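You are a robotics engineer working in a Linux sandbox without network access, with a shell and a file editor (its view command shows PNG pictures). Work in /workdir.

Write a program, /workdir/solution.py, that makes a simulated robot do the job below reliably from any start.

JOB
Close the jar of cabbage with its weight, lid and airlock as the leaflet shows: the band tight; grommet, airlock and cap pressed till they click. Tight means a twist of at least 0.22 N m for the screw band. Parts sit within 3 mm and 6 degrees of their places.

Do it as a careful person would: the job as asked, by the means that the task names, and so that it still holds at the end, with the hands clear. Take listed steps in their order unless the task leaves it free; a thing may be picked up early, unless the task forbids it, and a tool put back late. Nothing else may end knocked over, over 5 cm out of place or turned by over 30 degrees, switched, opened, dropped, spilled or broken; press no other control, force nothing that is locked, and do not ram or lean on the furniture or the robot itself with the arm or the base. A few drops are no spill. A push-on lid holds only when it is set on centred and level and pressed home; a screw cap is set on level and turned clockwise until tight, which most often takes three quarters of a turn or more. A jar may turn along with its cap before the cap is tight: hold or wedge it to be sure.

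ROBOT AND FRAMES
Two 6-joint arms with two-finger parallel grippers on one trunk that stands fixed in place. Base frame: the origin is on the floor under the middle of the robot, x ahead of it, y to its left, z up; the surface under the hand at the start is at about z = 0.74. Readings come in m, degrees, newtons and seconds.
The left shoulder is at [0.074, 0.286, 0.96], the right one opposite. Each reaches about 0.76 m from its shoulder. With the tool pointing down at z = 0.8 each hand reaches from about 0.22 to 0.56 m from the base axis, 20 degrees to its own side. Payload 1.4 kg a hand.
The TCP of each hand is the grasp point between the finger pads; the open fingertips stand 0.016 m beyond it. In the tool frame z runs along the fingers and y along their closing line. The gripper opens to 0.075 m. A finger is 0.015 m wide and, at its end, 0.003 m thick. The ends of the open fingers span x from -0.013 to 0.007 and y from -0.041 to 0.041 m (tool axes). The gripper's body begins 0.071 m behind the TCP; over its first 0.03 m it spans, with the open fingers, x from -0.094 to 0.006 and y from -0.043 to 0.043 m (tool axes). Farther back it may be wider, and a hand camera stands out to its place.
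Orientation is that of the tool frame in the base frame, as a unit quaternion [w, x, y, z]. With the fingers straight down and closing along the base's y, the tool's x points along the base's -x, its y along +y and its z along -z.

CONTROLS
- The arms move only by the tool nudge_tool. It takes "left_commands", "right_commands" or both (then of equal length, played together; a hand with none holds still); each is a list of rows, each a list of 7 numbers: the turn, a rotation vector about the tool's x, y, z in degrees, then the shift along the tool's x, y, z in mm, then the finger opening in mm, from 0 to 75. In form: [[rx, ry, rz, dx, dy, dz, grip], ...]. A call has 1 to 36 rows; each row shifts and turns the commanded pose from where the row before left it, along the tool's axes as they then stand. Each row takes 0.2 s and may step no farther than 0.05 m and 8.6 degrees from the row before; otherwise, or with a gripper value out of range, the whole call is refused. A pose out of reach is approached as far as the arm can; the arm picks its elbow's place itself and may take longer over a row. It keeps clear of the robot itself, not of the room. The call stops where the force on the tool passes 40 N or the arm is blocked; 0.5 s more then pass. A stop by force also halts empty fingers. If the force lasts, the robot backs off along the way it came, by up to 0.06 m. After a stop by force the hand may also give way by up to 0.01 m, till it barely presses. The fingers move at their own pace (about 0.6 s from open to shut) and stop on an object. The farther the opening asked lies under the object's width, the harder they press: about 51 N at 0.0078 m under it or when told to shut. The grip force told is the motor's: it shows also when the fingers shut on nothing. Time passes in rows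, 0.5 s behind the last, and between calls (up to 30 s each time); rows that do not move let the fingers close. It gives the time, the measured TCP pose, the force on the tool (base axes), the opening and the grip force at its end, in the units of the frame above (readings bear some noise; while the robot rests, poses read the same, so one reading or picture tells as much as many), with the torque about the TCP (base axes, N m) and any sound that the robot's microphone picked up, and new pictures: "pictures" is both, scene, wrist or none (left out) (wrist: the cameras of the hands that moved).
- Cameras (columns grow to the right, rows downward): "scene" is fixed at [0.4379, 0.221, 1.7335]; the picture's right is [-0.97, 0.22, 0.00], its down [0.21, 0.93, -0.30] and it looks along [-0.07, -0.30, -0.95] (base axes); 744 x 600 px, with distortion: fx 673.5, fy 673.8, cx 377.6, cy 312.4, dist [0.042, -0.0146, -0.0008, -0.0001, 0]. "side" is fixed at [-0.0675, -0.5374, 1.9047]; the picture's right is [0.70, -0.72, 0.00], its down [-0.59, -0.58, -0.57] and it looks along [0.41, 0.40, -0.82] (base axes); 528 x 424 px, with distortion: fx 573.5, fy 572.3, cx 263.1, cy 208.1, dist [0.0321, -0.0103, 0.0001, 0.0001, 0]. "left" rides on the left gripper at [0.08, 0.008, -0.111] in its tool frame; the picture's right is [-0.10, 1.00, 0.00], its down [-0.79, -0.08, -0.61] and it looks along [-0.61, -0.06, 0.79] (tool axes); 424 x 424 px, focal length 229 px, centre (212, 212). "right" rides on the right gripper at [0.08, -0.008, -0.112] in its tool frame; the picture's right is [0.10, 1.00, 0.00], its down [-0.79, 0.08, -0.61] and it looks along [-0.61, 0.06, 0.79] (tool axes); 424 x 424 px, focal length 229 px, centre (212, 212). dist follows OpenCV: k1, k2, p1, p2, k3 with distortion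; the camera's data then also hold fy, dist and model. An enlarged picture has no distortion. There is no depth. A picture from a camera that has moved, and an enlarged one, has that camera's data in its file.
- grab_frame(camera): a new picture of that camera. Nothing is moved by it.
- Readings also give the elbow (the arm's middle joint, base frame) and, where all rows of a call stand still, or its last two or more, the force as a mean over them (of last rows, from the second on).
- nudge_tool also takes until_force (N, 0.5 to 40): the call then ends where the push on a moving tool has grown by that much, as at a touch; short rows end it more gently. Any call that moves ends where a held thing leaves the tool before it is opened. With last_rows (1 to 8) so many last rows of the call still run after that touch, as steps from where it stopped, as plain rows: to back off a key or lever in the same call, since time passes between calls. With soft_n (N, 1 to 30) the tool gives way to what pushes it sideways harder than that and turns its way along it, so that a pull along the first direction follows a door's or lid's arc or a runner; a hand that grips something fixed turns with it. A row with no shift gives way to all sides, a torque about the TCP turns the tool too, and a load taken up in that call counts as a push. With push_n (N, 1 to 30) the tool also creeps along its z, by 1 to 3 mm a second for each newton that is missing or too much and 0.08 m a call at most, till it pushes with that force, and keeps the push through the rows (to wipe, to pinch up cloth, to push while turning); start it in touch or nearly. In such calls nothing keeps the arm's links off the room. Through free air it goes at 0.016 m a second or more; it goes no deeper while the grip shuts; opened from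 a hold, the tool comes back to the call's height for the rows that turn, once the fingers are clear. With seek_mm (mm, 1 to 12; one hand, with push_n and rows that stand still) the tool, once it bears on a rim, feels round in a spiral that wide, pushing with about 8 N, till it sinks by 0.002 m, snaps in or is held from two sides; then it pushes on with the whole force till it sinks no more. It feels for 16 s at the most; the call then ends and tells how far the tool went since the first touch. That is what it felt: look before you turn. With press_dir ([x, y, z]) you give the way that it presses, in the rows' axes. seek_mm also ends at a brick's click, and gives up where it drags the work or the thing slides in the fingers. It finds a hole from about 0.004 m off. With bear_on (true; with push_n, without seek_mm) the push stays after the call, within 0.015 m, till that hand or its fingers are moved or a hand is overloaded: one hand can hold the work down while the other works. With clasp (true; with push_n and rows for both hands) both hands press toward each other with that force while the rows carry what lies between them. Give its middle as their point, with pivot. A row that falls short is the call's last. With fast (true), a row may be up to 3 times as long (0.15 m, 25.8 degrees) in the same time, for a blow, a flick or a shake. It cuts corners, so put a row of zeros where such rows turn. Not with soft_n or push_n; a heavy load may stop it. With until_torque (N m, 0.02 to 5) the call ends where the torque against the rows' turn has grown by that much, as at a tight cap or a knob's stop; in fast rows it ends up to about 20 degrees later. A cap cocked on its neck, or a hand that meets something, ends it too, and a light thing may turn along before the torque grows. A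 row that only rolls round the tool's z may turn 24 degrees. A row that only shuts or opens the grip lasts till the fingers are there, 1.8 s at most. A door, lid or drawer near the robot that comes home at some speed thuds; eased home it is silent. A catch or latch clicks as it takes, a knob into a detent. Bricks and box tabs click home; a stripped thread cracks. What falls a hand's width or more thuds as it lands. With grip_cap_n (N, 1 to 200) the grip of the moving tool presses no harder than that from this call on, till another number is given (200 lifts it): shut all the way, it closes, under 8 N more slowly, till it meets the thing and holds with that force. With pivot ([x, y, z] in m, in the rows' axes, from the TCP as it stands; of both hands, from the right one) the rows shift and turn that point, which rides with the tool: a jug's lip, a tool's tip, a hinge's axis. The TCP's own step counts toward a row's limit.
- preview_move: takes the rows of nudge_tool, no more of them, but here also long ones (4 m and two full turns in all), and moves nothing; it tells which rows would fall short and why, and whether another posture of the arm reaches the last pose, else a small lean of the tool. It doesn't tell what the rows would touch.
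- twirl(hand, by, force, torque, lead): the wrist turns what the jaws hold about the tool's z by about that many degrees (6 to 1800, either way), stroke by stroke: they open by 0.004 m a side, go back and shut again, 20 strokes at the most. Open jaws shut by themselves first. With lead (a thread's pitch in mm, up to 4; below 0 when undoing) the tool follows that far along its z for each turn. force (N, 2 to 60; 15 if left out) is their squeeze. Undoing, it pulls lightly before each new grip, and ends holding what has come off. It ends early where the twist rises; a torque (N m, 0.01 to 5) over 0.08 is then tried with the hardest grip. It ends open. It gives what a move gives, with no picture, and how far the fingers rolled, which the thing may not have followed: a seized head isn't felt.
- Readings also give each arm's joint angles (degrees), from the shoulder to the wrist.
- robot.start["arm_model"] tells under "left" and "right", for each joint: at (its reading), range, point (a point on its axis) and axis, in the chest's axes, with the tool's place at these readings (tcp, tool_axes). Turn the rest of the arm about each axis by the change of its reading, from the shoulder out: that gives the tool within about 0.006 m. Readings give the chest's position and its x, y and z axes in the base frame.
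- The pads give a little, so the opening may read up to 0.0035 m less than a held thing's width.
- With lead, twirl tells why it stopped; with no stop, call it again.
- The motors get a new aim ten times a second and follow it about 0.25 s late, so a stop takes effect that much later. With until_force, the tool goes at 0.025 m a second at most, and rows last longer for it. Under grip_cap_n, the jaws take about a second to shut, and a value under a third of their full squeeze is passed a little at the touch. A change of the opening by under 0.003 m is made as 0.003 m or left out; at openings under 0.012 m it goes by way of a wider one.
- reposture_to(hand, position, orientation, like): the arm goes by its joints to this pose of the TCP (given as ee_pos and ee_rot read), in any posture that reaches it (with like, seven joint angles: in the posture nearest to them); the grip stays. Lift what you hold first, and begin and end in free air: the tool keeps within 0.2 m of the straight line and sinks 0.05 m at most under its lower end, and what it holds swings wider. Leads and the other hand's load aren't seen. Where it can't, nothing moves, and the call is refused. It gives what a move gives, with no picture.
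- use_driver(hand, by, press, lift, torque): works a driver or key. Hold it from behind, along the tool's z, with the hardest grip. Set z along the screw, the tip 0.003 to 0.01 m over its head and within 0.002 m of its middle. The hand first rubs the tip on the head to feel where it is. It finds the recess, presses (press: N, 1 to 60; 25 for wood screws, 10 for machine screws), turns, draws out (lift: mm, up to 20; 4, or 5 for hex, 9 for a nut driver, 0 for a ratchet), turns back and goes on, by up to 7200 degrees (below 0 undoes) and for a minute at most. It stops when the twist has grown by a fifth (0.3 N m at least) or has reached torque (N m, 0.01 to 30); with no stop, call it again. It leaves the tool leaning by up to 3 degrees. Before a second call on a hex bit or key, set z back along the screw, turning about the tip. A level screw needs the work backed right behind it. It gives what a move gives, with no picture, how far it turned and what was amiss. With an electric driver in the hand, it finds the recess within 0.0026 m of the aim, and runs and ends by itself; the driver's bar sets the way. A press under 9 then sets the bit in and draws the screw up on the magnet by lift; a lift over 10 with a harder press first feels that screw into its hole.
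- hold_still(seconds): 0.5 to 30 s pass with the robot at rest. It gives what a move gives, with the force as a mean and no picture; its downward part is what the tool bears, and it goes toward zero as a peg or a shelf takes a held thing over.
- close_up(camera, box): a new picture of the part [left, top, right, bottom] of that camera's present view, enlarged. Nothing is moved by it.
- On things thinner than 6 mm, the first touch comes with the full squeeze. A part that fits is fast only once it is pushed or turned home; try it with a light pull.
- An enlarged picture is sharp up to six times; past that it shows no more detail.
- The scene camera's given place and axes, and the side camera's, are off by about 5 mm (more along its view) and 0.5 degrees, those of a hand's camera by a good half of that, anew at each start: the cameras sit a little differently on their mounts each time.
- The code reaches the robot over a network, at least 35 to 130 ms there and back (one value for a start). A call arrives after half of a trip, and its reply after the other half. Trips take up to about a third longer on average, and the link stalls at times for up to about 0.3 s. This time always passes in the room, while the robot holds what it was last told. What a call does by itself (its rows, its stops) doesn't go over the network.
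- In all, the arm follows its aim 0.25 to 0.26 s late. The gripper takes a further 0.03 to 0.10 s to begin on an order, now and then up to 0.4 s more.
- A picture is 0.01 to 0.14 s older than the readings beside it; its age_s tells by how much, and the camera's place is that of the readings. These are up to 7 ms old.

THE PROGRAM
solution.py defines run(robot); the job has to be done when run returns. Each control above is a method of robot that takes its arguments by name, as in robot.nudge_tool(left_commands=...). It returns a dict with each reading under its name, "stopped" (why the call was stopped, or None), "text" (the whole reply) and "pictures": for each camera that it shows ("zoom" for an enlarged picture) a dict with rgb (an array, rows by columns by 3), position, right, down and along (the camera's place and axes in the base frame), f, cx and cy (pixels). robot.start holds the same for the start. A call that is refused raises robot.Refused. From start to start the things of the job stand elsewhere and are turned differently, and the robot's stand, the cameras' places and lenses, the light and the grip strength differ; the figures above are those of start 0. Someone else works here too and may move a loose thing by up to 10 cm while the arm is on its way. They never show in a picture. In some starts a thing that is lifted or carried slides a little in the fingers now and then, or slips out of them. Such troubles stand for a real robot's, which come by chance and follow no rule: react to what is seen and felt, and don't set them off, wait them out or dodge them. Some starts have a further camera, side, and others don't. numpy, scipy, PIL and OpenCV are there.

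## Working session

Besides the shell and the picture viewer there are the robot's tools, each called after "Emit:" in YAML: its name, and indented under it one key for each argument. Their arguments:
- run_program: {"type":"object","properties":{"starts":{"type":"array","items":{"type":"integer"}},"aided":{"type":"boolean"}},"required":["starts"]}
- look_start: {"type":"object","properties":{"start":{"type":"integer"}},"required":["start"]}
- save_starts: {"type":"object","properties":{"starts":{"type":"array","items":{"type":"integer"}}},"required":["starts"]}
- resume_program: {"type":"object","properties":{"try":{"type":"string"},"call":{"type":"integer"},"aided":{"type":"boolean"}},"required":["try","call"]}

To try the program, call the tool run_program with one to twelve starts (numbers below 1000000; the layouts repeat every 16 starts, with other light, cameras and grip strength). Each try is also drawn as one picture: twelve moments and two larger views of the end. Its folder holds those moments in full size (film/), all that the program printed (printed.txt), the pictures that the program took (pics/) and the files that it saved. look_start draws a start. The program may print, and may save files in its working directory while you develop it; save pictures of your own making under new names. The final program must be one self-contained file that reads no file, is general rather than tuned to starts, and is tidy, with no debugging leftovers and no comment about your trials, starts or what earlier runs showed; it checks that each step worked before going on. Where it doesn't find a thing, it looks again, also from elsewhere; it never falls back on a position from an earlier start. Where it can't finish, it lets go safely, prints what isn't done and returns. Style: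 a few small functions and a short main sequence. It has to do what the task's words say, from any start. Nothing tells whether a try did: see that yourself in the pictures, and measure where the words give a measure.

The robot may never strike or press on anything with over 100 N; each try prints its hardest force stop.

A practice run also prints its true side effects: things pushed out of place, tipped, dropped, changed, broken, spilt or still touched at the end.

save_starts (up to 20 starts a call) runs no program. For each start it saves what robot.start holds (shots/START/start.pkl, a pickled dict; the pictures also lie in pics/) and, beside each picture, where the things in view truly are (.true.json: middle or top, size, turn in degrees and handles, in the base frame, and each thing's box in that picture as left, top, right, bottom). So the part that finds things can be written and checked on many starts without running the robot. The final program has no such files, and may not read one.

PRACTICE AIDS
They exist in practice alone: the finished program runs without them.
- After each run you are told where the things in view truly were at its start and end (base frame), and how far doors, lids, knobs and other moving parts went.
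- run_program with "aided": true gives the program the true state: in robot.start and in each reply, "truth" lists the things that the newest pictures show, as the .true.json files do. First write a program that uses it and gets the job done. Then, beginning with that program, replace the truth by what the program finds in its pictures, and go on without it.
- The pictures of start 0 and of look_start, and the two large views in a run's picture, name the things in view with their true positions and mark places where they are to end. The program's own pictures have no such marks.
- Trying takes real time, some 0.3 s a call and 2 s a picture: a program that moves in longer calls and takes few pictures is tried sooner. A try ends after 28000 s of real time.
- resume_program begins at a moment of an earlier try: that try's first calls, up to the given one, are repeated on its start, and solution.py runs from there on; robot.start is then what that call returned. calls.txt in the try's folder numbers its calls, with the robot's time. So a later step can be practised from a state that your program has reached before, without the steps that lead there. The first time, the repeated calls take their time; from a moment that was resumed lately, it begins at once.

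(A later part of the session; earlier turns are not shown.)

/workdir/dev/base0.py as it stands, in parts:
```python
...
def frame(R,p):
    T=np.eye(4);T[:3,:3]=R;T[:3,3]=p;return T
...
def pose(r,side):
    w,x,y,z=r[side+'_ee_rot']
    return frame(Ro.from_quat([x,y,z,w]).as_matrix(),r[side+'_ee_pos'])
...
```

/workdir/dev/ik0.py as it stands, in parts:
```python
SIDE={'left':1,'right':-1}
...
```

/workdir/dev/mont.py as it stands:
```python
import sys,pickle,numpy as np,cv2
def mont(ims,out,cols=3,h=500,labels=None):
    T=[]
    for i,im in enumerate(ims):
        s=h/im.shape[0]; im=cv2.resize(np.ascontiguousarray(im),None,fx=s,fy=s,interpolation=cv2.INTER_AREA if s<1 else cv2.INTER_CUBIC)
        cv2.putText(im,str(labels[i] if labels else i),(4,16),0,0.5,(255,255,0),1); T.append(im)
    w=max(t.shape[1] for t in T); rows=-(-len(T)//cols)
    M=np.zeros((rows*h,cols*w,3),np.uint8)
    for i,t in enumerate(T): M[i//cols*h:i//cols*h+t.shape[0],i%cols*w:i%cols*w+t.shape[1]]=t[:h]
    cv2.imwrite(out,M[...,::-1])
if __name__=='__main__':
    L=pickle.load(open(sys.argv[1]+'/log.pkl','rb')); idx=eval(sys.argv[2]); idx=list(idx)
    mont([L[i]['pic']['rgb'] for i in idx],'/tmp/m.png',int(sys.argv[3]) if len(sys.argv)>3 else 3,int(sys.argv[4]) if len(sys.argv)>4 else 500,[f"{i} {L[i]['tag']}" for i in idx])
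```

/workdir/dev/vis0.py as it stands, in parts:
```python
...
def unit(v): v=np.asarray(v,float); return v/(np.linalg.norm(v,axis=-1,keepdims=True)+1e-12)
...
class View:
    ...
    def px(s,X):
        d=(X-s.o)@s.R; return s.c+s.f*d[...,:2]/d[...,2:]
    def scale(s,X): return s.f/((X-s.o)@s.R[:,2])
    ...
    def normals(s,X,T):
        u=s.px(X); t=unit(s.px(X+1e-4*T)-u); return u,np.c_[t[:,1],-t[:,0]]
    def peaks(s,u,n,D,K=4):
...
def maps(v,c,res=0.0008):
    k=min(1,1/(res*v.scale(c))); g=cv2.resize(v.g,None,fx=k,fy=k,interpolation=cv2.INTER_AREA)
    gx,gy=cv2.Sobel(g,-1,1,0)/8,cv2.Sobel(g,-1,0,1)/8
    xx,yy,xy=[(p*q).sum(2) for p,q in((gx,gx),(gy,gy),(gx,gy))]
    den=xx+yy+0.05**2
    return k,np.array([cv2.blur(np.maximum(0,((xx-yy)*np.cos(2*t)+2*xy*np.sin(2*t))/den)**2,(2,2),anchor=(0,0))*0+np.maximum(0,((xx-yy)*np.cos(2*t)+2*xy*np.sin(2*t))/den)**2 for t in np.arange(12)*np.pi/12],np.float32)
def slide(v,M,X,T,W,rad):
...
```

Emit:
run_program:
  starts: [0,1,3,4,5,6,7,8,9,10,11,14]

```text
start 0: the program ran to its end; ended at 48 s after 59 calls; force stops 0; side effects: none; picture: runs/006_start0/film.png
truly, at the start (base frame, m): fermenting jar middle [0.416, -0.057, 0.821], turned -108.0 degrees; clay weight middle [0.484, 0.08, 0.768], turned -101.0 degrees; sealing ring middle [0.527, 0.19, 0.762], turned 180.0 degrees; pierced lid middle [0.34, 0.094, 0.761], turned 22.0 degrees; float bell middle [0.511, -0.32, 0.756], turned -43.0 degrees; screw band middle [0.383, 0.229, 0.763], turned -133.0 degrees; rubber grommet middle [0.512, -0.262, 0.748], turned -57.0 degrees; airlock body middle [0.459, -0.158, 0.757], turned 87.0 degrees; airlock cap middle [0.352, -0.287, 0.758], turned -79.0 degrees; airlock board middle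 [0.43, -0.26, 0.749], turned -90.0 degrees; lid board middle [0.448, 0.134, 0.749], turned -101.0 degrees
truly, at the end (base frame, m): fermenting jar middle [0.416, -0.057, 0.821], turned -108.0 degrees; clay weight middle [0.484, 0.08, 0.768], turned -101.0 degrees; sealing ring middle [0.527, 0.19, 0.762], turned 180.0 degrees; pierced lid middle [0.34, 0.094, 0.761], turned 22.0 degrees; float bell middle [0.511, -0.32, 0.756], turned -43.0 degrees; screw band middle [0.383, 0.229, 0.763], turned -133.0 degrees; rubber grommet middle [0.512, -0.262, 0.748], turned -57.0 degrees; airlock body middle [0.459, -0.158, 0.757], turned 87.0 degrees; airlock cap middle [0.352, -0.287, 0.758], turned -79.0 degrees; airlock board middle [0.43, -0.26, 0.749], turned -90.0 degrees; airlock leaflet middle [0.711, -0.032, 0.873], turned -93.0 degrees; lid board middle [0.448, 0.134, 0.749], turned -101.0 degrees

start 1: the program ran to its end; ended at 46 s after 59 calls; force stops 0; side effects: none; picture: runs/006_start1/film.png
truly, at the start (base frame, m): fermenting jar middle [0.504, -0.053, 0.821], turned 105.0 degrees; clay weight middle [0.495, 0.127, 0.768], turned 137.0 degrees; sealing ring middle [0.544, 0.21, 0.762], turned -87.0 degrees; pierced lid middle [0.394, 0.104, 0.753], turned 167.0 degrees; float bell middle [0.483, -0.145, 0.774], turned 42.0 degrees; screw band middle [0.437, 0.228, 0.768], turned -44.0 degrees; rubber grommet middle [0.389, -0.178, 0.75], turned -91.0 degrees; airlock body middle [0.571, -0.247, 0.757], turned 3.0 degrees; airlock cap middle [0.444, -0.246, 0.764], turned -90.0 degrees; airlock board middle [0.48, -0.21, 0.749], turned -90.0 degrees; lid board middle [0.5, 0.162, 0.749], turned -87.0 degrees
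truly, at the end (base frame, m): fermenting jar middle [0.504, -0.053, 0.821], turned 105.0 degrees; clay weight middle [0.495, 0.127, 0.768], turned 137.0 degrees; sealing ring middle [0.544, 0.21, 0.762], turned -87.0 degrees; pierced lid middle [0.394, 0.104, 0.753], turned 167.0 degrees; float bell middle [0.483, -0.145, 0.774], turned 42.0 degrees; screw band middle [0.437, 0.228, 0.768], turned -44.0 degrees; rubber grommet middle [0.389, -0.178, 0.75], turned -91.0 degrees; airlock body middle [0.571, -0.247, 0.757], turned 3.0 degrees; airlock cap middle [0.444, -0.246, 0.764], turned -90.0 degrees; airlock board middle [0.48, -0.21, 0.749], turned -90.0 degrees; airlock leaflet middle [0.745, -0.018, 0.873], turned -99.0 degrees; lid board middle [0.5, 0.162, 0.749], turned -87.0 degrees

start 3: the program ran to its end; ended at 52 s after 59 calls; force stops 0; side effects: none; picture: runs/006_start3/film.png
truly, at the start (base frame, m): fermenting jar middle [0.417, -0.059, 0.821], turned 156.0 degrees; clay weight middle [0.401, 0.056, 0.768], turned -164.0 degrees; sealing ring middle [0.425, 0.173, 0.762], turned -88.0 degrees; pierced lid middle [0.336, 0.078, 0.766], turned -88.0 degrees; float bell middle [0.511, -0.255, 0.756], turned -114.0 degrees; screw band middle [0.309, 0.223, 0.762], turned 56.0 degrees; rubber grommet middle [0.412, -0.177, 0.748], turned 91.0 degrees; airlock body middle [0.535, -0.396, 0.757], turned 15.0 degrees; airlock cap middle [0.355, -0.312, 0.759], turned -153.0 degrees; airlock board middle [0.43, -0.26, 0.749], turned -90.0 degrees; lid board middle [0.381, 0.126, 0.749], turned -88.0 degrees
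truly, at the end (base frame, m): fermenting jar middle [0.417, -0.059, 0.821], turned 156.0 degrees; clay weight middle [0.401, 0.056, 0.768], turned -164.0 degrees; sealing ring middle [0.425, 0.173, 0.762], turned -88.0 degrees; pierced lid middle [0.336, 0.078, 0.766], turned -88.0 degrees; float bell middle [0.511, -0.255, 0.756], turned -114.0 degrees; screw band middle [0.309, 0.223, 0.762], turned 56.0 degrees; rubber grommet middle [0.412, -0.177, 0.748], turned 91.0 degrees; airlock body middle [0.535, -0.396, 0.757], turned 15.0 degrees; airlock cap middle [0.355, -0.312, 0.759], turned -153.0 degrees; airlock board middle [0.43, -0.26, 0.749], turned -90.0 degrees; airlock leaflet middle [0.72, -0.125, 0.873], turned -73.0 degrees; lid board middle [0.381, 0.126, 0.749], turned -88.0 degrees

start 4: the program ran to its end; ended at 45 s after 59 calls; force stops 0; side effects: none; picture: runs/006_start4/film.png
truly, at the start (base frame, m): fermenting jar middle [0.478, -0.079, 0.821], turned -3.0 degrees; clay weight middle [0.532, 0.103, 0.768], turned -52.0 degrees; sealing ring middle [0.512, 0.196, 0.762], turned 101.0 degrees; pierced lid middle [0.454, 0.036, 0.766], turned -65.0 degrees; float bell middle [0.512, -0.275, 0.774], turned -86.0 degrees; screw band middle [0.413, 0.115, 0.768], turned 180.0 degrees; rubber grommet middle [0.412, -0.223, 0.758], turned -88.0 degrees; airlock body middle [0.411, -0.382, 0.757], turned -111.0 degrees; airlock cap middle [0.332, -0.278, 0.746], turned -163.0 degrees; airlock board middle [0.449, -0.257, 0.749], turned -88.0 degrees; lid board middle [0.49, 0.128, 0.749], turned -72.0 degrees
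truly, at the end (base frame, m): fermenting jar middle [0.478, -0.079, 0.821], turned -3.0 degrees; clay weight middle [0.532, 0.103, 0.768], turned -52.0 degrees; sealing ring middle [0.512, 0.196, 0.762], turned 101.0 degrees; pierced lid middle [0.454, 0.036, 0.766], turned -65.0 degrees; float bell middle [0.512, -0.275, 0.774], turned -86.0 degrees; screw band middle [0.413, 0.115, 0.768], turned 180.0 degrees; rubber grommet middle [0.412, -0.223, 0.758], turned -88.0 degrees; airlock body middle [0.411, -0.382, 0.757], turned -111.0 degrees; airlock cap middle [0.332, -0.278, 0.746], turned -163.0 degrees; airlock board middle [0.449, -0.257, 0.749], turned -88.0 degrees; airlock leaflet middle [0.743, -0.085, 0.873], turned -89.0 degrees; lid board middle [0.49, 0.128, 0.749], turned -72.0 degrees

start 5: the program ran to its end; ended at 49 s after 59 calls; force stops 0; side effects: none; picture: runs/006_start5/film.png
truly, at the start (base frame, m): fermenting jar middle [0.402, -0.075, 0.821], turned -90.0 degrees; clay weight middle [0.439, 0.07, 0.768], turned -146.0 degrees; sealing ring middle [0.495, 0.211, 0.759], turned 119.0 degrees; pierced lid middle [0.351, 0.116, 0.766], turned -9.0 degrees; float bell middle [0.417, -0.177, 0.756], turned -102.0 degrees; screw band middle [0.388, 0.182, 0.768], turned -101.0 degrees; rubber grommet middle [0.376, -0.223, 0.758], turned -92.0 degrees; airlock body middle [0.318, -0.214, 0.757], turned -171.0 degrees; airlock cap middle [0.38, -0.336, 0.759], turned 109.0 degrees; airlock board middle [0.411, -0.26, 0.749], turned -92.0 degrees; lid board middle [0.425, 0.128, 0.749], turned -101.0 degrees
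truly, at the end (base frame, m): fermenting jar middle [0.402, -0.075, 0.821], turned -90.0 degrees; clay weight middle [0.439, 0.07, 0.768], turned -146.0 degrees; sealing ring middle [0.495, 0.211, 0.759], turned 119.0 degrees; pierced lid middle [0.351, 0.116, 0.766], turned -9.0 degrees; float bell middle [0.417, -0.177, 0.756], turned -102.0 degrees; screw band middle [0.388, 0.182, 0.768], turned -101.0 degrees; rubber grommet middle [0.376, -0.223, 0.758], turned -92.0 degrees; airlock body middle [0.318, -0.214, 0.757], turned -171.0 degrees; airlock cap middle [0.38, -0.336, 0.759], turned 109.0 degrees; airlock board middle [0.411, -0.26, 0.749], turned -92.0 degrees; airlock leaflet middle [0.705, -0.013, 0.873], turned -88.0 degrees; lid board middle [0.425, 0.128, 0.749], turned -101.0 degrees

start 6: the program ran to its end; ended at 50 s after 59 calls; force stops 0; side effects: none; picture: runs/006_start6/film.png
truly, at the start (base frame, m): fermenting jar middle [0.479, -0.064, 0.821], turned -13.0 degrees; clay weight middle [0.53, 0.143, 0.768], turned -139.0 degrees; sealing ring middle [0.531, 0.245, 0.762], turned -130.0 degrees; pierced lid middle [0.442, 0.046, 0.753], turned -100.0 degrees; float bell middle [0.318, -0.264, 0.751], turned -91.0 degrees; screw band middle [0.391, 0.146, 0.763], turned -151.0 degrees; rubber grommet middle [0.515, -0.238, 0.749], turned 107.0 degrees; airlock body middle [0.422, -0.399, 0.757], turned 7.0 degrees; airlock cap middle [0.416, -0.338, 0.758], turned 0.0 degrees; airlock board middle [0.43, -0.26, 0.749], turned -90.0 degrees; lid board middle [0.492, 0.163, 0.749], turned -82.0 degrees
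truly, at the end (base frame, m): fermenting jar middle [0.479, -0.064, 0.821], turned -13.0 degrees; clay weight middle [0.53, 0.143, 0.768], turned -139.0 degrees; sealing ring middle [0.531, 0.245, 0.762], turned -130.0 degrees; pierced lid middle [0.442, 0.046, 0.753], turned -100.0 degrees; float bell middle [0.318, -0.264, 0.751], turned -91.0 degrees; screw band middle [0.391, 0.146, 0.763], turned -151.0 degrees; rubber grommet middle [0.515, -0.238, 0.749], turned 107.0 degrees; airlock body middle [0.422, -0.399, 0.757], turned 7.0 degrees; airlock cap middle [0.416, -0.338, 0.758], turned 0.0 degrees; airlock board middle [0.43, -0.26, 0.749], turned -90.0 degrees; airlock leaflet middle [0.739, -0.034, 0.873], turned -83.0 degrees; lid board middle [0.492, 0.163, 0.749], turned -82.0 degrees

start 7: the program ran to its end; ended at 49 s after 59 calls; force stops 0; side effects: none; picture: runs/006_start7/film.png
truly, at the start (base frame, m): fermenting jar middle [0.401, 0.013, 0.821], turned -58.0 degrees; clay weight middle [0.476, 0.181, 0.768], turned 29.0 degrees; sealing ring middle [0.46, 0.324, 0.762], turned 63.0 degrees; pierced lid middle [0.342, 0.144, 0.753], turned 109.0 degrees; float bell middle [0.437, -0.055, 0.751], turned -174.0 degrees; screw band middle [0.307, 0.344, 0.761], turned -21.0 degrees; rubber grommet middle [0.271, -0.116, 0.748], turned 88.0 degrees; airlock body middle [0.492, -0.294, 0.757], turned 124.0 degrees; airlock cap middle [0.416, -0.144, 0.764], turned 63.0 degrees; airlock board middle [0.38, -0.16, 0.749], turned -90.0 degrees; lid board middle [0.402, 0.256, 0.749], turned -87.0 degrees; airlock leaflet middle [0.68, 0.061, 0.873], turned -75.0 degrees
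truly, at the end (base frame, m): fermenting jar middle [0.401, 0.013, 0.821], turned -58.0 degrees; clay weight middle [0.476, 0.181, 0.768], turned 29.0 degrees; sealing ring middle [0.46, 0.324, 0.762], turned 63.0 degrees; pierced lid middle [0.342, 0.144, 0.753], turned 109.0 degrees; float bell middle [0.437, -0.055, 0.751], turned -174.0 degrees; screw band middle [0.307, 0.344, 0.761], turned -21.0 degrees; rubber grommet middle [0.271, -0.116, 0.748], turned 88.0 degrees; airlock body middle [0.492, -0.294, 0.757], turned 124.0 degrees; airlock cap middle [0.416, -0.144, 0.764], turned 63.0 degrees; airlock board middle [0.38, -0.16, 0.749], turned -90.0 degrees; lid board middle [0.402, 0.256, 0.749], turned -87.0 degrees; airlock leaflet middle [0.68, 0.061, 0.873], turned -75.0 degrees

start 8: the program ran to its end; ended at 51 s after 59 calls; force stops 0; side effects: none; picture: runs/006_start8/film.png
truly, at the start (base frame, m): fermenting jar middle [0.528, -0.034, 0.821], turned -158.0 degrees; clay weight middle [0.62, 0.16, 0.761], turned -74.0 degrees; sealing ring middle [0.545, 0.216, 0.762], turned -118.0 degrees; pierced lid middle [0.446, 0.14, 0.766], turned 117.0 degrees; float bell middle [0.438, -0.164, 0.774], turned -83.0 degrees; screw band middle [0.52, 0.331, 0.763], turned 61.0 degrees; rubber grommet middle [0.404, -0.177, 0.758], turned -83.0 degrees; airlock body middle [0.581, -0.172, 0.757], turned 96.0 degrees; airlock cap middle [0.422, -0.265, 0.764], turned 84.0 degrees; airlock board middle [0.444, -0.209, 0.749], turned -83.0 degrees; lid board middle [0.504, 0.214, 0.749], turned -63.0 degrees
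truly, at the end (base frame, m): fermenting jar middle [0.528, -0.034, 0.821], turned -158.0 degrees; clay weight middle [0.62, 0.16, 0.761], turned -74.0 degrees; sealing ring middle [0.545, 0.216, 0.762], turned -118.0 degrees; pierced lid middle [0.446, 0.14, 0.766], turned 117.0 degrees; float bell middle [0.438, -0.164, 0.774], turned -83.0 degrees; screw band middle [0.52, 0.331, 0.763], turned 61.0 degrees; rubber grommet middle [0.404, -0.177, 0.758], turned -83.0 degrees; airlock body middle [0.581, -0.172, 0.757], turned 96.0 degrees; airlock cap middle [0.422, -0.265, 0.764], turned 84.0 degrees; airlock board middle [0.444, -0.209, 0.749], turned -83.0 degrees; airlock leaflet middle [0.773, -0.099, 0.873], turned -97.0 degrees; lid board middle [0.504, 0.214, 0.749], turned -63.0 degrees

start 9: the program ran to its end; ended at 50 s after 59 calls; force stops 0; side effects: none; picture: runs/006_start9/film.png
truly, at the start (base frame, m): fermenting jar middle [0.407, -0.085, 0.821], turned 157.0 degrees; clay weight middle [0.447, 0.1, 0.768], turned 89.0 degrees; sealing ring middle [0.397, 0.184, 0.762], turned -112.0 degrees; pierced lid middle [0.298, 0.109, 0.766], turned -134.0 degrees; float bell middle [0.347, -0.3, 0.756], turned 10.0 degrees; screw band middle [0.272, 0.216, 0.761], turned -24.0 degrees; rubber grommet middle [0.362, -0.18, 0.748], turned 105.0 degrees; airlock body middle [0.543, -0.265, 0.757], turned 129.0 degrees; airlock cap middle [0.419, -0.305, 0.764], turned 151.0 degrees; airlock board middle [0.43, -0.26, 0.749], turned -90.0 degrees; lid board middle [0.376, 0.147, 0.749], turned -78.0 degrees; airlock leaflet middle [0.706, -0.204, 0.873], turned -80.0 degrees
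truly, at the end (base frame, m): fermenting jar middle [0.407, -0.085, 0.821], turned 157.0 degrees; clay weight middle [0.447, 0.1, 0.768], turned 89.0 degrees; sealing ring middle [0.397, 0.184, 0.762], turned -112.0 degrees; pierced lid middle [0.298, 0.109, 0.766], turned -134.0 degrees; float bell middle [0.347, -0.3, 0.756], turned 10.0 degrees; screw band middle [0.272, 0.216, 0.761], turned -24.0 degrees; rubber grommet middle [0.362, -0.18, 0.748], turned 105.0 degrees; airlock body middle [0.543, -0.265, 0.757], turned 129.0 degrees; airlock cap middle [0.419, -0.305, 0.764], turned 151.0 degrees; airlock board middle [0.43, -0.26, 0.749], turned -90.0 degrees; airlock leaflet middle [0.706, -0.204, 0.873], turned -80.0 degrees; lid board middle [0.376, 0.147, 0.749], turned -78.0 degrees

start 10: the program ran to its end; ended at 48 s after 59 calls; force stops 0; side effects: none; picture: runs/006_start10/film.png
truly, at the start (base frame, m): fermenting jar middle [0.491, 0.033, 0.821], turned 24.0 degrees; clay weight middle [0.485, 0.172, 0.768], turned -84.0 degrees; sealing ring middle [0.454, 0.286, 0.762], turned -164.0 degrees; pierced lid middle [0.393, 0.163, 0.766], turned -84.0 degrees; float bell middle [0.434, -0.144, 0.774], turned 45.0 degrees; screw band middle [0.384, 0.254, 0.768], turned -84.0 degrees; rubber grommet middle [0.394, -0.124, 0.758], turned -90.0 degrees; airlock body middle [0.493, -0.259, 0.757], turned -99.0 degrees; airlock cap middle [0.372, -0.19, 0.764], turned 33.0 degrees; airlock board middle [0.43, -0.16, 0.749], turned -90.0 degrees; lid board middle [0.434, 0.213, 0.749], turned -84.0 degrees
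truly, at the end (base frame, m): fermenting jar middle [0.491, 0.033, 0.821], turned 24.0 degrees; clay weight middle [0.485, 0.172, 0.768], turned -84.0 degrees; sealing ring middle [0.454, 0.286, 0.762], turned -164.0 degrees; pierced lid middle [0.393, 0.163, 0.766], turned -84.0 degrees; float bell middle [0.434, -0.144, 0.774], turned 45.0 degrees; screw band middle [0.384, 0.254, 0.768], turned -84.0 degrees; rubber grommet middle [0.394, -0.124, 0.758], turned -90.0 degrees; airlock body middle [0.493, -0.259, 0.757], turned -99.0 degrees; airlock cap middle [0.372, -0.19, 0.764], turned 33.0 degrees; airlock board middle [0.43, -0.16, 0.749], turned -90.0 degrees; airlock leaflet middle [0.729, -0.04, 0.873], turned -86.0 degrees; lid board middle [0.434, 0.213, 0.749], turned -84.0 degrees

start 11: the program ran to its end; ended at 50 s after 59 calls; force stops 0; side effects: none; picture: runs/006_start11/film.png
truly, at the start (base frame, m): fermenting jar middle [0.44, 0.082, 0.821], turned 120.0 degrees; clay weight middle [0.503, 0.226, 0.768], turned -53.0 degrees; sealing ring middle [0.525, 0.319, 0.762], turned -178.0 degrees; pierced lid middle [0.408, 0.265, 0.766], turned 63.0 degrees; float bell middle [0.506, -0.042, 0.774], turned -164.0 degrees; screw band middle [0.413, 0.415, 0.763], turned 8.0 degrees; rubber grommet middle [0.42, -0.081, 0.758], turned -76.0 degrees; airlock body middle [0.507, -0.133, 0.781], turned -76.0 degrees; airlock cap middle [0.437, -0.151, 0.764], turned -76.0 degrees; lid board middle [0.458, 0.31, 0.749], turned -113.0 degrees; airlock board middle [0.463, -0.107, 0.749], turned -76.0 degrees
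truly, at the end (base frame, m): fermenting jar middle [0.44, 0.082, 0.821], turned 120.0 degrees; clay weight middle [0.503, 0.226, 0.768], turned -53.0 degrees; sealing ring middle [0.525, 0.319, 0.762], turned -178.0 degrees; pierced lid middle [0.408, 0.265, 0.766], turned 63.0 degrees; float bell middle [0.506, -0.042, 0.774], turned -164.0 degrees; screw band middle [0.413, 0.415, 0.763], turned 8.0 degrees; rubber grommet middle [0.42, -0.081, 0.758], turned -76.0 degrees; airlock body middle [0.507, -0.133, 0.781], turned -76.0 degrees; airlock cap middle [0.437, -0.151, 0.764], turned -76.0 degrees; airlock board middle [0.463, -0.107, 0.749], turned -76.0 degrees; lid board middle [0.458, 0.31, 0.749], turned -113.0 degrees

start 14: the program ran to its end; ended at 49 s after 59 calls; force stops 0; side effects: none; picture: runs/006_start14/film.png
truly, at the start (base frame, m): fermenting jar middle [0.488, -0.047, 0.821], turned -85.0 degrees; clay weight middle [0.55, 0.105, 0.761], turned -115.0 degrees; sealing ring middle [0.505, 0.195, 0.762], turned -137.0 degrees; pierced lid middle [0.394, 0.086, 0.766], turned -108.0 degrees; float bell middle [0.368, -0.197, 0.751], turned 103.0 degrees; screw band middle [0.343, 0.243, 0.762], turned 32.0 degrees; rubber grommet middle [0.577, -0.244, 0.748], turned -64.0 degrees; airlock body middle [0.506, -0.244, 0.781], turned -90.0 degrees; airlock cap middle [0.443, -0.264, 0.764], turned -147.0 degrees; lid board middle [0.445, 0.177, 0.749], turned -72.0 degrees; airlock board middle [0.47, -0.208, 0.749], turned -90.0 degrees
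truly, at the end (base frame, m): fermenting jar middle [0.488, -0.047, 0.821], turned -85.0 degrees; clay weight middle [0.55, 0.105, 0.761], turned -115.0 degrees; sealing ring middle [0.505, 0.195, 0.762], turned -137.0 degrees; pierced lid middle [0.394, 0.086, 0.766], turned -108.0 degrees; float bell middle [0.368, -0.197, 0.751], turned 103.0 degrees; screw band middle [0.343, 0.243, 0.762], turned 32.0 degrees; rubber grommet middle [0.577, -0.244, 0.748], turned -64.0 degrees; airlock body middle [0.506, -0.244, 0.781], turned -90.0 degrees; airlock cap middle [0.443, -0.264, 0.764], turned -147.0 degrees; airlock board middle [0.47, -0.208, 0.749], turned -90.0 degrees; lid board middle [0.445, 0.177, 0.749], turned -72.0 degrees
```

```bash
cd /workdir; ls -la --time-style=full-iso solution.py; grep -v "^pic" runs/006_start0/out.txt | tail -30 | sed 's/ q \[.*\] t/ t/' | cut -c1-900;  python3 dev/mont.py runs/006_start0 "range(6)" 6 320; cp /tmp/m.png /tmp/m2.png; python3 dev/mont.py runs/006_start4 "range(3)" 3 640
```

```text
-rw-r--r-- 1 agent agent 5459 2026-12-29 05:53:58.049435817 +0000 solution.py
go right [ 0.45 -0.25  0.95] err mm [-4.8 -1.4 -1.8] deg [ 0.149   0.8269 -0.42  ] F [-1.3, 0.1, -0.4] None t 27.5 1.56
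go right [ 0.4515 -0.25    0.95  ] err mm [-3.9 -1.  -1.1] deg [ 0.1634  0.7169 -0.4237] F [-2.5, 0.0, -1.1] None t 28.3 0.64
go right [ 0.453 -0.25   0.95 ] err mm [-3.  -0.6 -0.3] deg [ 0.1518  0.3507 -0.2015] F [1.8, -0.7, 0.7] None t 29.1 0.59
go right [ 0.4545 -0.25    0.95  ] err mm [-3.7 -0.7 -0.7] deg [ 0.1374  0.4605 -0.1977] F [-1.2, -0.4, -1.0] None t 29.9 0.57
go right [ 0.456 -0.25   0.95 ] err mm [-2.7 -0.6  0.4] deg [ 0.1997  0.2156 -0.3008] F [-2.3, 0.0, -0.3] None t 30.6 0.56
go right [ 0.4545 -0.25    0.95  ] err mm [-1.2 -0.5  0.4] deg [ 0.1044  0.0914 -0.3341] F [-0.6, -0.5, 0.2] None t 31.4 0.87
go right [ 0.453 -0.25   0.95 ] err mm [ 0.3 -0.5  0.4] deg [ 0.1847  0.1019 -0.1949] F [0.5, 0.3, 1.1] None t 32.2 0.52
go right [ 0.4515 -0.25    0.95  ] err mm [ 0.4 -0.8 -1. ] deg [ 0.1374  0.4605 -0.1977] F [1.5, 0.4, -0.5] None t 33.0 0.6
go right [ 0.45 -0.25  0.95] err mm [ 0.5 -0.8 -2.2] deg [ 0.1086  0.6803 -0.19  ] F [1.0, 1.0, 0.0] None t 33.7 0.56
go right [ 0.45   -0.2485  0.95  ] err mm [ 0.3 -1.5 -2.3] deg [ 0.0792  0.6763 -0.0802] F [0.7, 0.1, 0.4] None t 34.5 0.59
go right [ 0.45  -0.247  0.95 ] err mm [ 0.2 -1.8 -2.2] deg [0.0498 0.6724 0.0295] F [0.7, -0.5, -0.2] None t 35.3 0.61
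go right [ 0.45   -0.2455  0.95  ] err mm [ 0.3 -2.  -2.4] deg [0.1007 0.6789 0.2784] F [0.5, -1.0, 0.1] None t 36.1 0.55
go right [ 0.45  -0.244  0.95 ] err mm [-0.1 -1.5 -2.4] deg [0.0713 0.6749 0.388 ] F [0.4, -0.3, -0.1] None t 36.8 0.86
go right [ 0.45   -0.2455  0.95  ] err mm [-0.1 -0.2 -2.3] deg [0.0713 0.6749 0.388 ] F [0.6, -0.3, -0.8] None t 37.6 0.5
go right [ 0.45  -0.247  0.95 ] err mm [ 0.2  0.8 -2.2] deg [0.1007 0.6789 0.2784] F [0.0, 0.8, 0.0] None t 38.4 0.53
go right [ 0.45   -0.2485  0.95  ] err mm [ 0.2  1.2 -2.4] deg [0.1301 0.6828 0.1687] F [0.4, 0.2, -0.5] None t 39.1 0.54
go right [ 0.45 -0.25  0.95] err mm [ 0.4  2.  -2.4] deg [0.1595 0.6868 0.0589] F [0.8, 1.2, 0.7] None t 39.9 0.53
go right [ 0.45   -0.25    0.9515] err mm [ 0.3  2.1 -3.8] deg [0.1595 0.6868 0.0589] F [1.4, -0.2, -0.3] None t 40.7 0.53
go right [ 0.45  -0.25   0.953] err mm [-0.1  1.5 -5.4] deg [0.0498 0.6724 0.0295] F [1.1, 0.7, 0.7] None t 41.5 0.53
go right [ 0.45   -0.25    0.9545] err mm [-1.   1.4 -6.7] deg [0.017  0.9209 0.0228] F [-1.1, 0.3, -1.4] None t 42.2 0.82
go right [ 0.45  -0.25   0.956] err mm [-0.6  1.1 -7. ] deg [0.017  0.9209 0.0228] F [-1.0, 0.2, -1.3] None t 43.0 0.54
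go right [ 0.45   -0.25    0.9545] err mm [-0.6  1.1 -5.2] deg [0.0353 0.7823 0.0334] F [0.3, -0.3, -1.2] None t 43.8 0.55
go right [ 0.45  -0.25   0.953] err mm [-0.6  1.1 -3.7] deg [0.0353 0.7823 0.0334] F [-0.1, 0.7, -0.1] None t 44.6 0.53
go right [ 0.45   -0.25    0.9515] err mm [-0.2  1.1 -2.1] deg [0.0353 0.7823 0.0334] F [1.6, 0.8, -0.2] None t 45.4 0.51
go right [ 0.45 -0.25  0.95] err mm [ 0.5  1.3 -0.7] deg [0.0642 0.5625 0.0257] F [0.9, 1.1, 1.4] None t 46.1 0.49
go right [ 0.45   -0.25    0.9485] err mm [0.5 1.3 0.2] deg [0.0642 0.5625 0.0257] F [1.4, 0.2, 0.3] None t 46.9 0.48
go right [ 0.45  -0.25   0.947] err mm [0.7 1.1 0.5] deg [0.0786 0.4526 0.0218] F [-0.3, 0.0, 0.5] None t 47.7 0.84
{'stopped': None, 'text': "right hand would fall short: row 7 (row 7: the arm would meet the robot's body; short by 0.022 m and 1.0 degrees; no clear posture reaches the last pose from here; it does with the tool turned by [-10.0, 11.0, -4.0] degrees about the base axes)", 'right hand would fall short': "row 7 (row 7: the arm would meet the robot's body; short by 0.022 m and 1.0 degrees; no clear posture reaches the last pose from here; it does with the tool turned by [-10.0, 11.0, -4.0] degrees about the base axes)", 'pictures': {}}
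{'stopped': None, 'text': 'every row is in reach', 'every row is in reach': '', 'pictures': {}}
{'stopped': None, 'text': 'right hand would fall short: row 4, 5, 6, 7 (row 4: joint 4 at its end (1 is at the shoulder); short by 0.022 m and 3.0 degrees; no clear posture reaches the last pose from here)', 'right hand would fall short': 'row 4, 5, 6, 7 (row 4: joint 4 at its end (1 is at the shoulder); short by 0.022 m and 3.0 degrees; no clear posture reaches the last pose from here)', 'pictures': {}}
```

View /tmp/m.png

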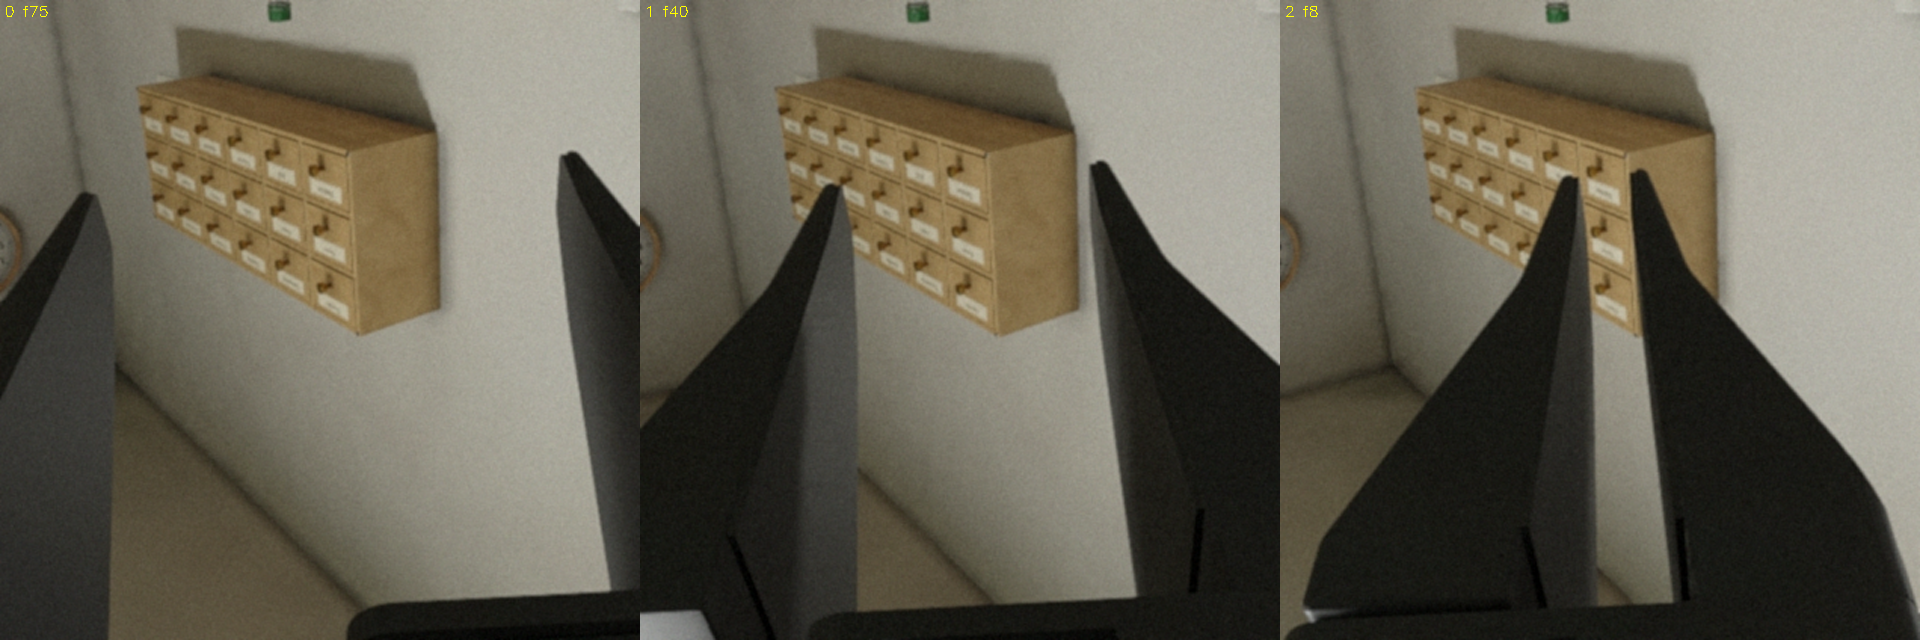

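```bash
cd /workdir
cd dev; cat > t7.py <<'E'
from vis0 import *
exec(open('base0.py').read()+open('ik0.py').read())
from mont import mont
from scipy.optimize import least_squares
import glob
obs=[]
for d in sorted(glob.glob('../runs/006_start*')):
    L=pickle.load(open(d+'/log.pkl','rb'))
    for e in L[:6]:
        side=e['cam'];v=View(e['pic']);T=pose(e['state'],side);C=np.linalg.inv(T)@frame(v.R,v.o)
        v.R,v.o=C[:3,:3],C[:3,3]
        obs.append((d[-7:],side,e['state'][side+'_width'],v))
for side in SIDE:
    print(side,np.mean([o[3].o for o in obs if o[1]==side],0)*1000,np.std([o[3].o for o in obs if o[1]==side],0)*1000,np.mean([o[3].R for o in obs if o[1]==side],0).T)
print([(o[3].o*1000).round(2) for o in obs[:3]],[o[2] for o in obs[:6]])
P=np.array([[6,0.2,15.5],[6,2.3,15.5],[5.5,7,1.5],[4,17,-25], [-4,0,15.5],[-25,0,-9]],float)
segs=[(0,1,3),(1,2,14),(2,3,20),(4,5,10)]
def model(P,w):
    X=[];T=[]
    for s in(1,-1):
        Q=(P+[0,w*500,0])*[1,s,1]/1000
        for a,b,n in segs:
            t=(np.arange(n)+.7)/(n+.4); X.append(Q[a]+t[:,None]*(Q[b]-Q[a])); T.append(np.tile(unit(Q[b]-Q[a]),(n,1)))
    return np.concatenate(X),np.concatenate(T)
keys=sorted({o[:2] for o in obs}); off=np.zeros((len(keys),3))
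for it in range(5):
    M=[]
    for ki,key in enumerate(keys):
        group=[o for o in obs if o[:2]==key]
        if it<=1:
            o=group[1];v=o[3];X,T=model(P,o[2]);best=None
            for dz in(-.006,-.003,0,.003,.006):
                X1=X+v.R[:,2]*dz;c=X1.mean(0);sc,d=slide(v,maps(v,c,0.0004),X1,T,np.ones(len(X)),30)
                if best is None or sc>best[0]: best=sc,v.R[:,2]*dz+v.R[:,:2]@d/v.scale(c)
            off[ki]=best[1]*1000
        for o in group:
            v=o[3];X,T=model(P,o[2]);u,n=v.normals(X+off[ki]/1000,T);D=[12,8,5,3,3][it];pos,st=v.peaks(u,n,D)
            k=(st*np.exp(-.5*(pos/D)**2)).argmax(1);i=np.arange(len(k));ok=(st[i,k]>.6)&(u.min(1)>5)&(u.max(1)<418)
            if o[2]<0.02: ok&=np.tile(np.arange(47)<37,2)
            M.append((ki,o,ok,u+pos[i,k][:,None]*n,n))
    def res(x):
        Q=x[:18].reshape(6,3);f=x[18:].reshape(-1,3)
        r=[((o[3].px(model(Q,o[2])[0]+f[ki]/1000)-m)*n).sum(1)[ok] for ki,o,ok,m,n in M]
        return np.r_[np.concatenate(r),(Q-P).ravel()/3,f.ravel()/2.5,f.mean(0)*50]
    s=least_squares(res,np.r_[P.ravel(),off.ravel()],loss='soft_l1',f_scale=0.5,max_nfev=12)
    P=s.x[:18].reshape(6,3);off=s.x[18:].reshape(-1,3)
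    print(it,np.median(np.abs(s.fun)),len(s.fun))
print(P.round(2));print(off.std(0),np.abs(off).max(0))
ims=[]
for ki,o,ok,m,n in M[:6]:
    im=cv2.resize(o[3].rgb,None,fx=1.5,fy=1.5)
    for u in o[3].px(model(P,o[2])[0]+off[ki]/1000): cv2.circle(im,tuple(((u+.5)*1.5).astype(int)),1,(255,0,0),-1)
    ims.append(im[80:450])
mont(ims[:3],'/tmp/m.png',3,370)
E
time python3 t7.py
```

```text
left [  79.3484    7.7467 -111.5364] [0.2359 0.6477 0.4662] [[-0.0978  0.9952  0.0002]
 [-0.7868 -0.0772 -0.6124]
 [-0.6094 -0.06    0.7906]]
right [  80.6561   -7.6729 -111.6513] [0.2411 0.8273 0.5397] [[ 0.0969  0.9953 -0.0001]
 [-0.7871  0.0766 -0.612 ]
 [-0.6091  0.0594  0.7909]]
[array([  79.07,    6.88, -111.63]), array([  79.38,    7.06, -111.61]), array([  79.38,    7.11, -111.46])] [0.075, 0.0401, 0.008, 0.075, 0.0401, 0.008]
0 1.0635377375526953 5282
1 0.45155199963641746 5147
2 0.38345571810506063 5199
3 0.3841585386470088 5207
4 0.37946208342909615 5213
[[  5.08  -0.93  13.5 ]
 [  6.08   2.44  15.93]
 [  6.17   7.52 -12.41]
 [  6.47  15.63 -32.31]
 [ -4.49  -0.04  15.75]
 [-26.21   0.46  -8.05]]
[2.7867 1.924  3.5005] [5.2049 3.8566 7.8219]
real	1m0.168s
user	1m0.691s
sys	0m0.318s
```

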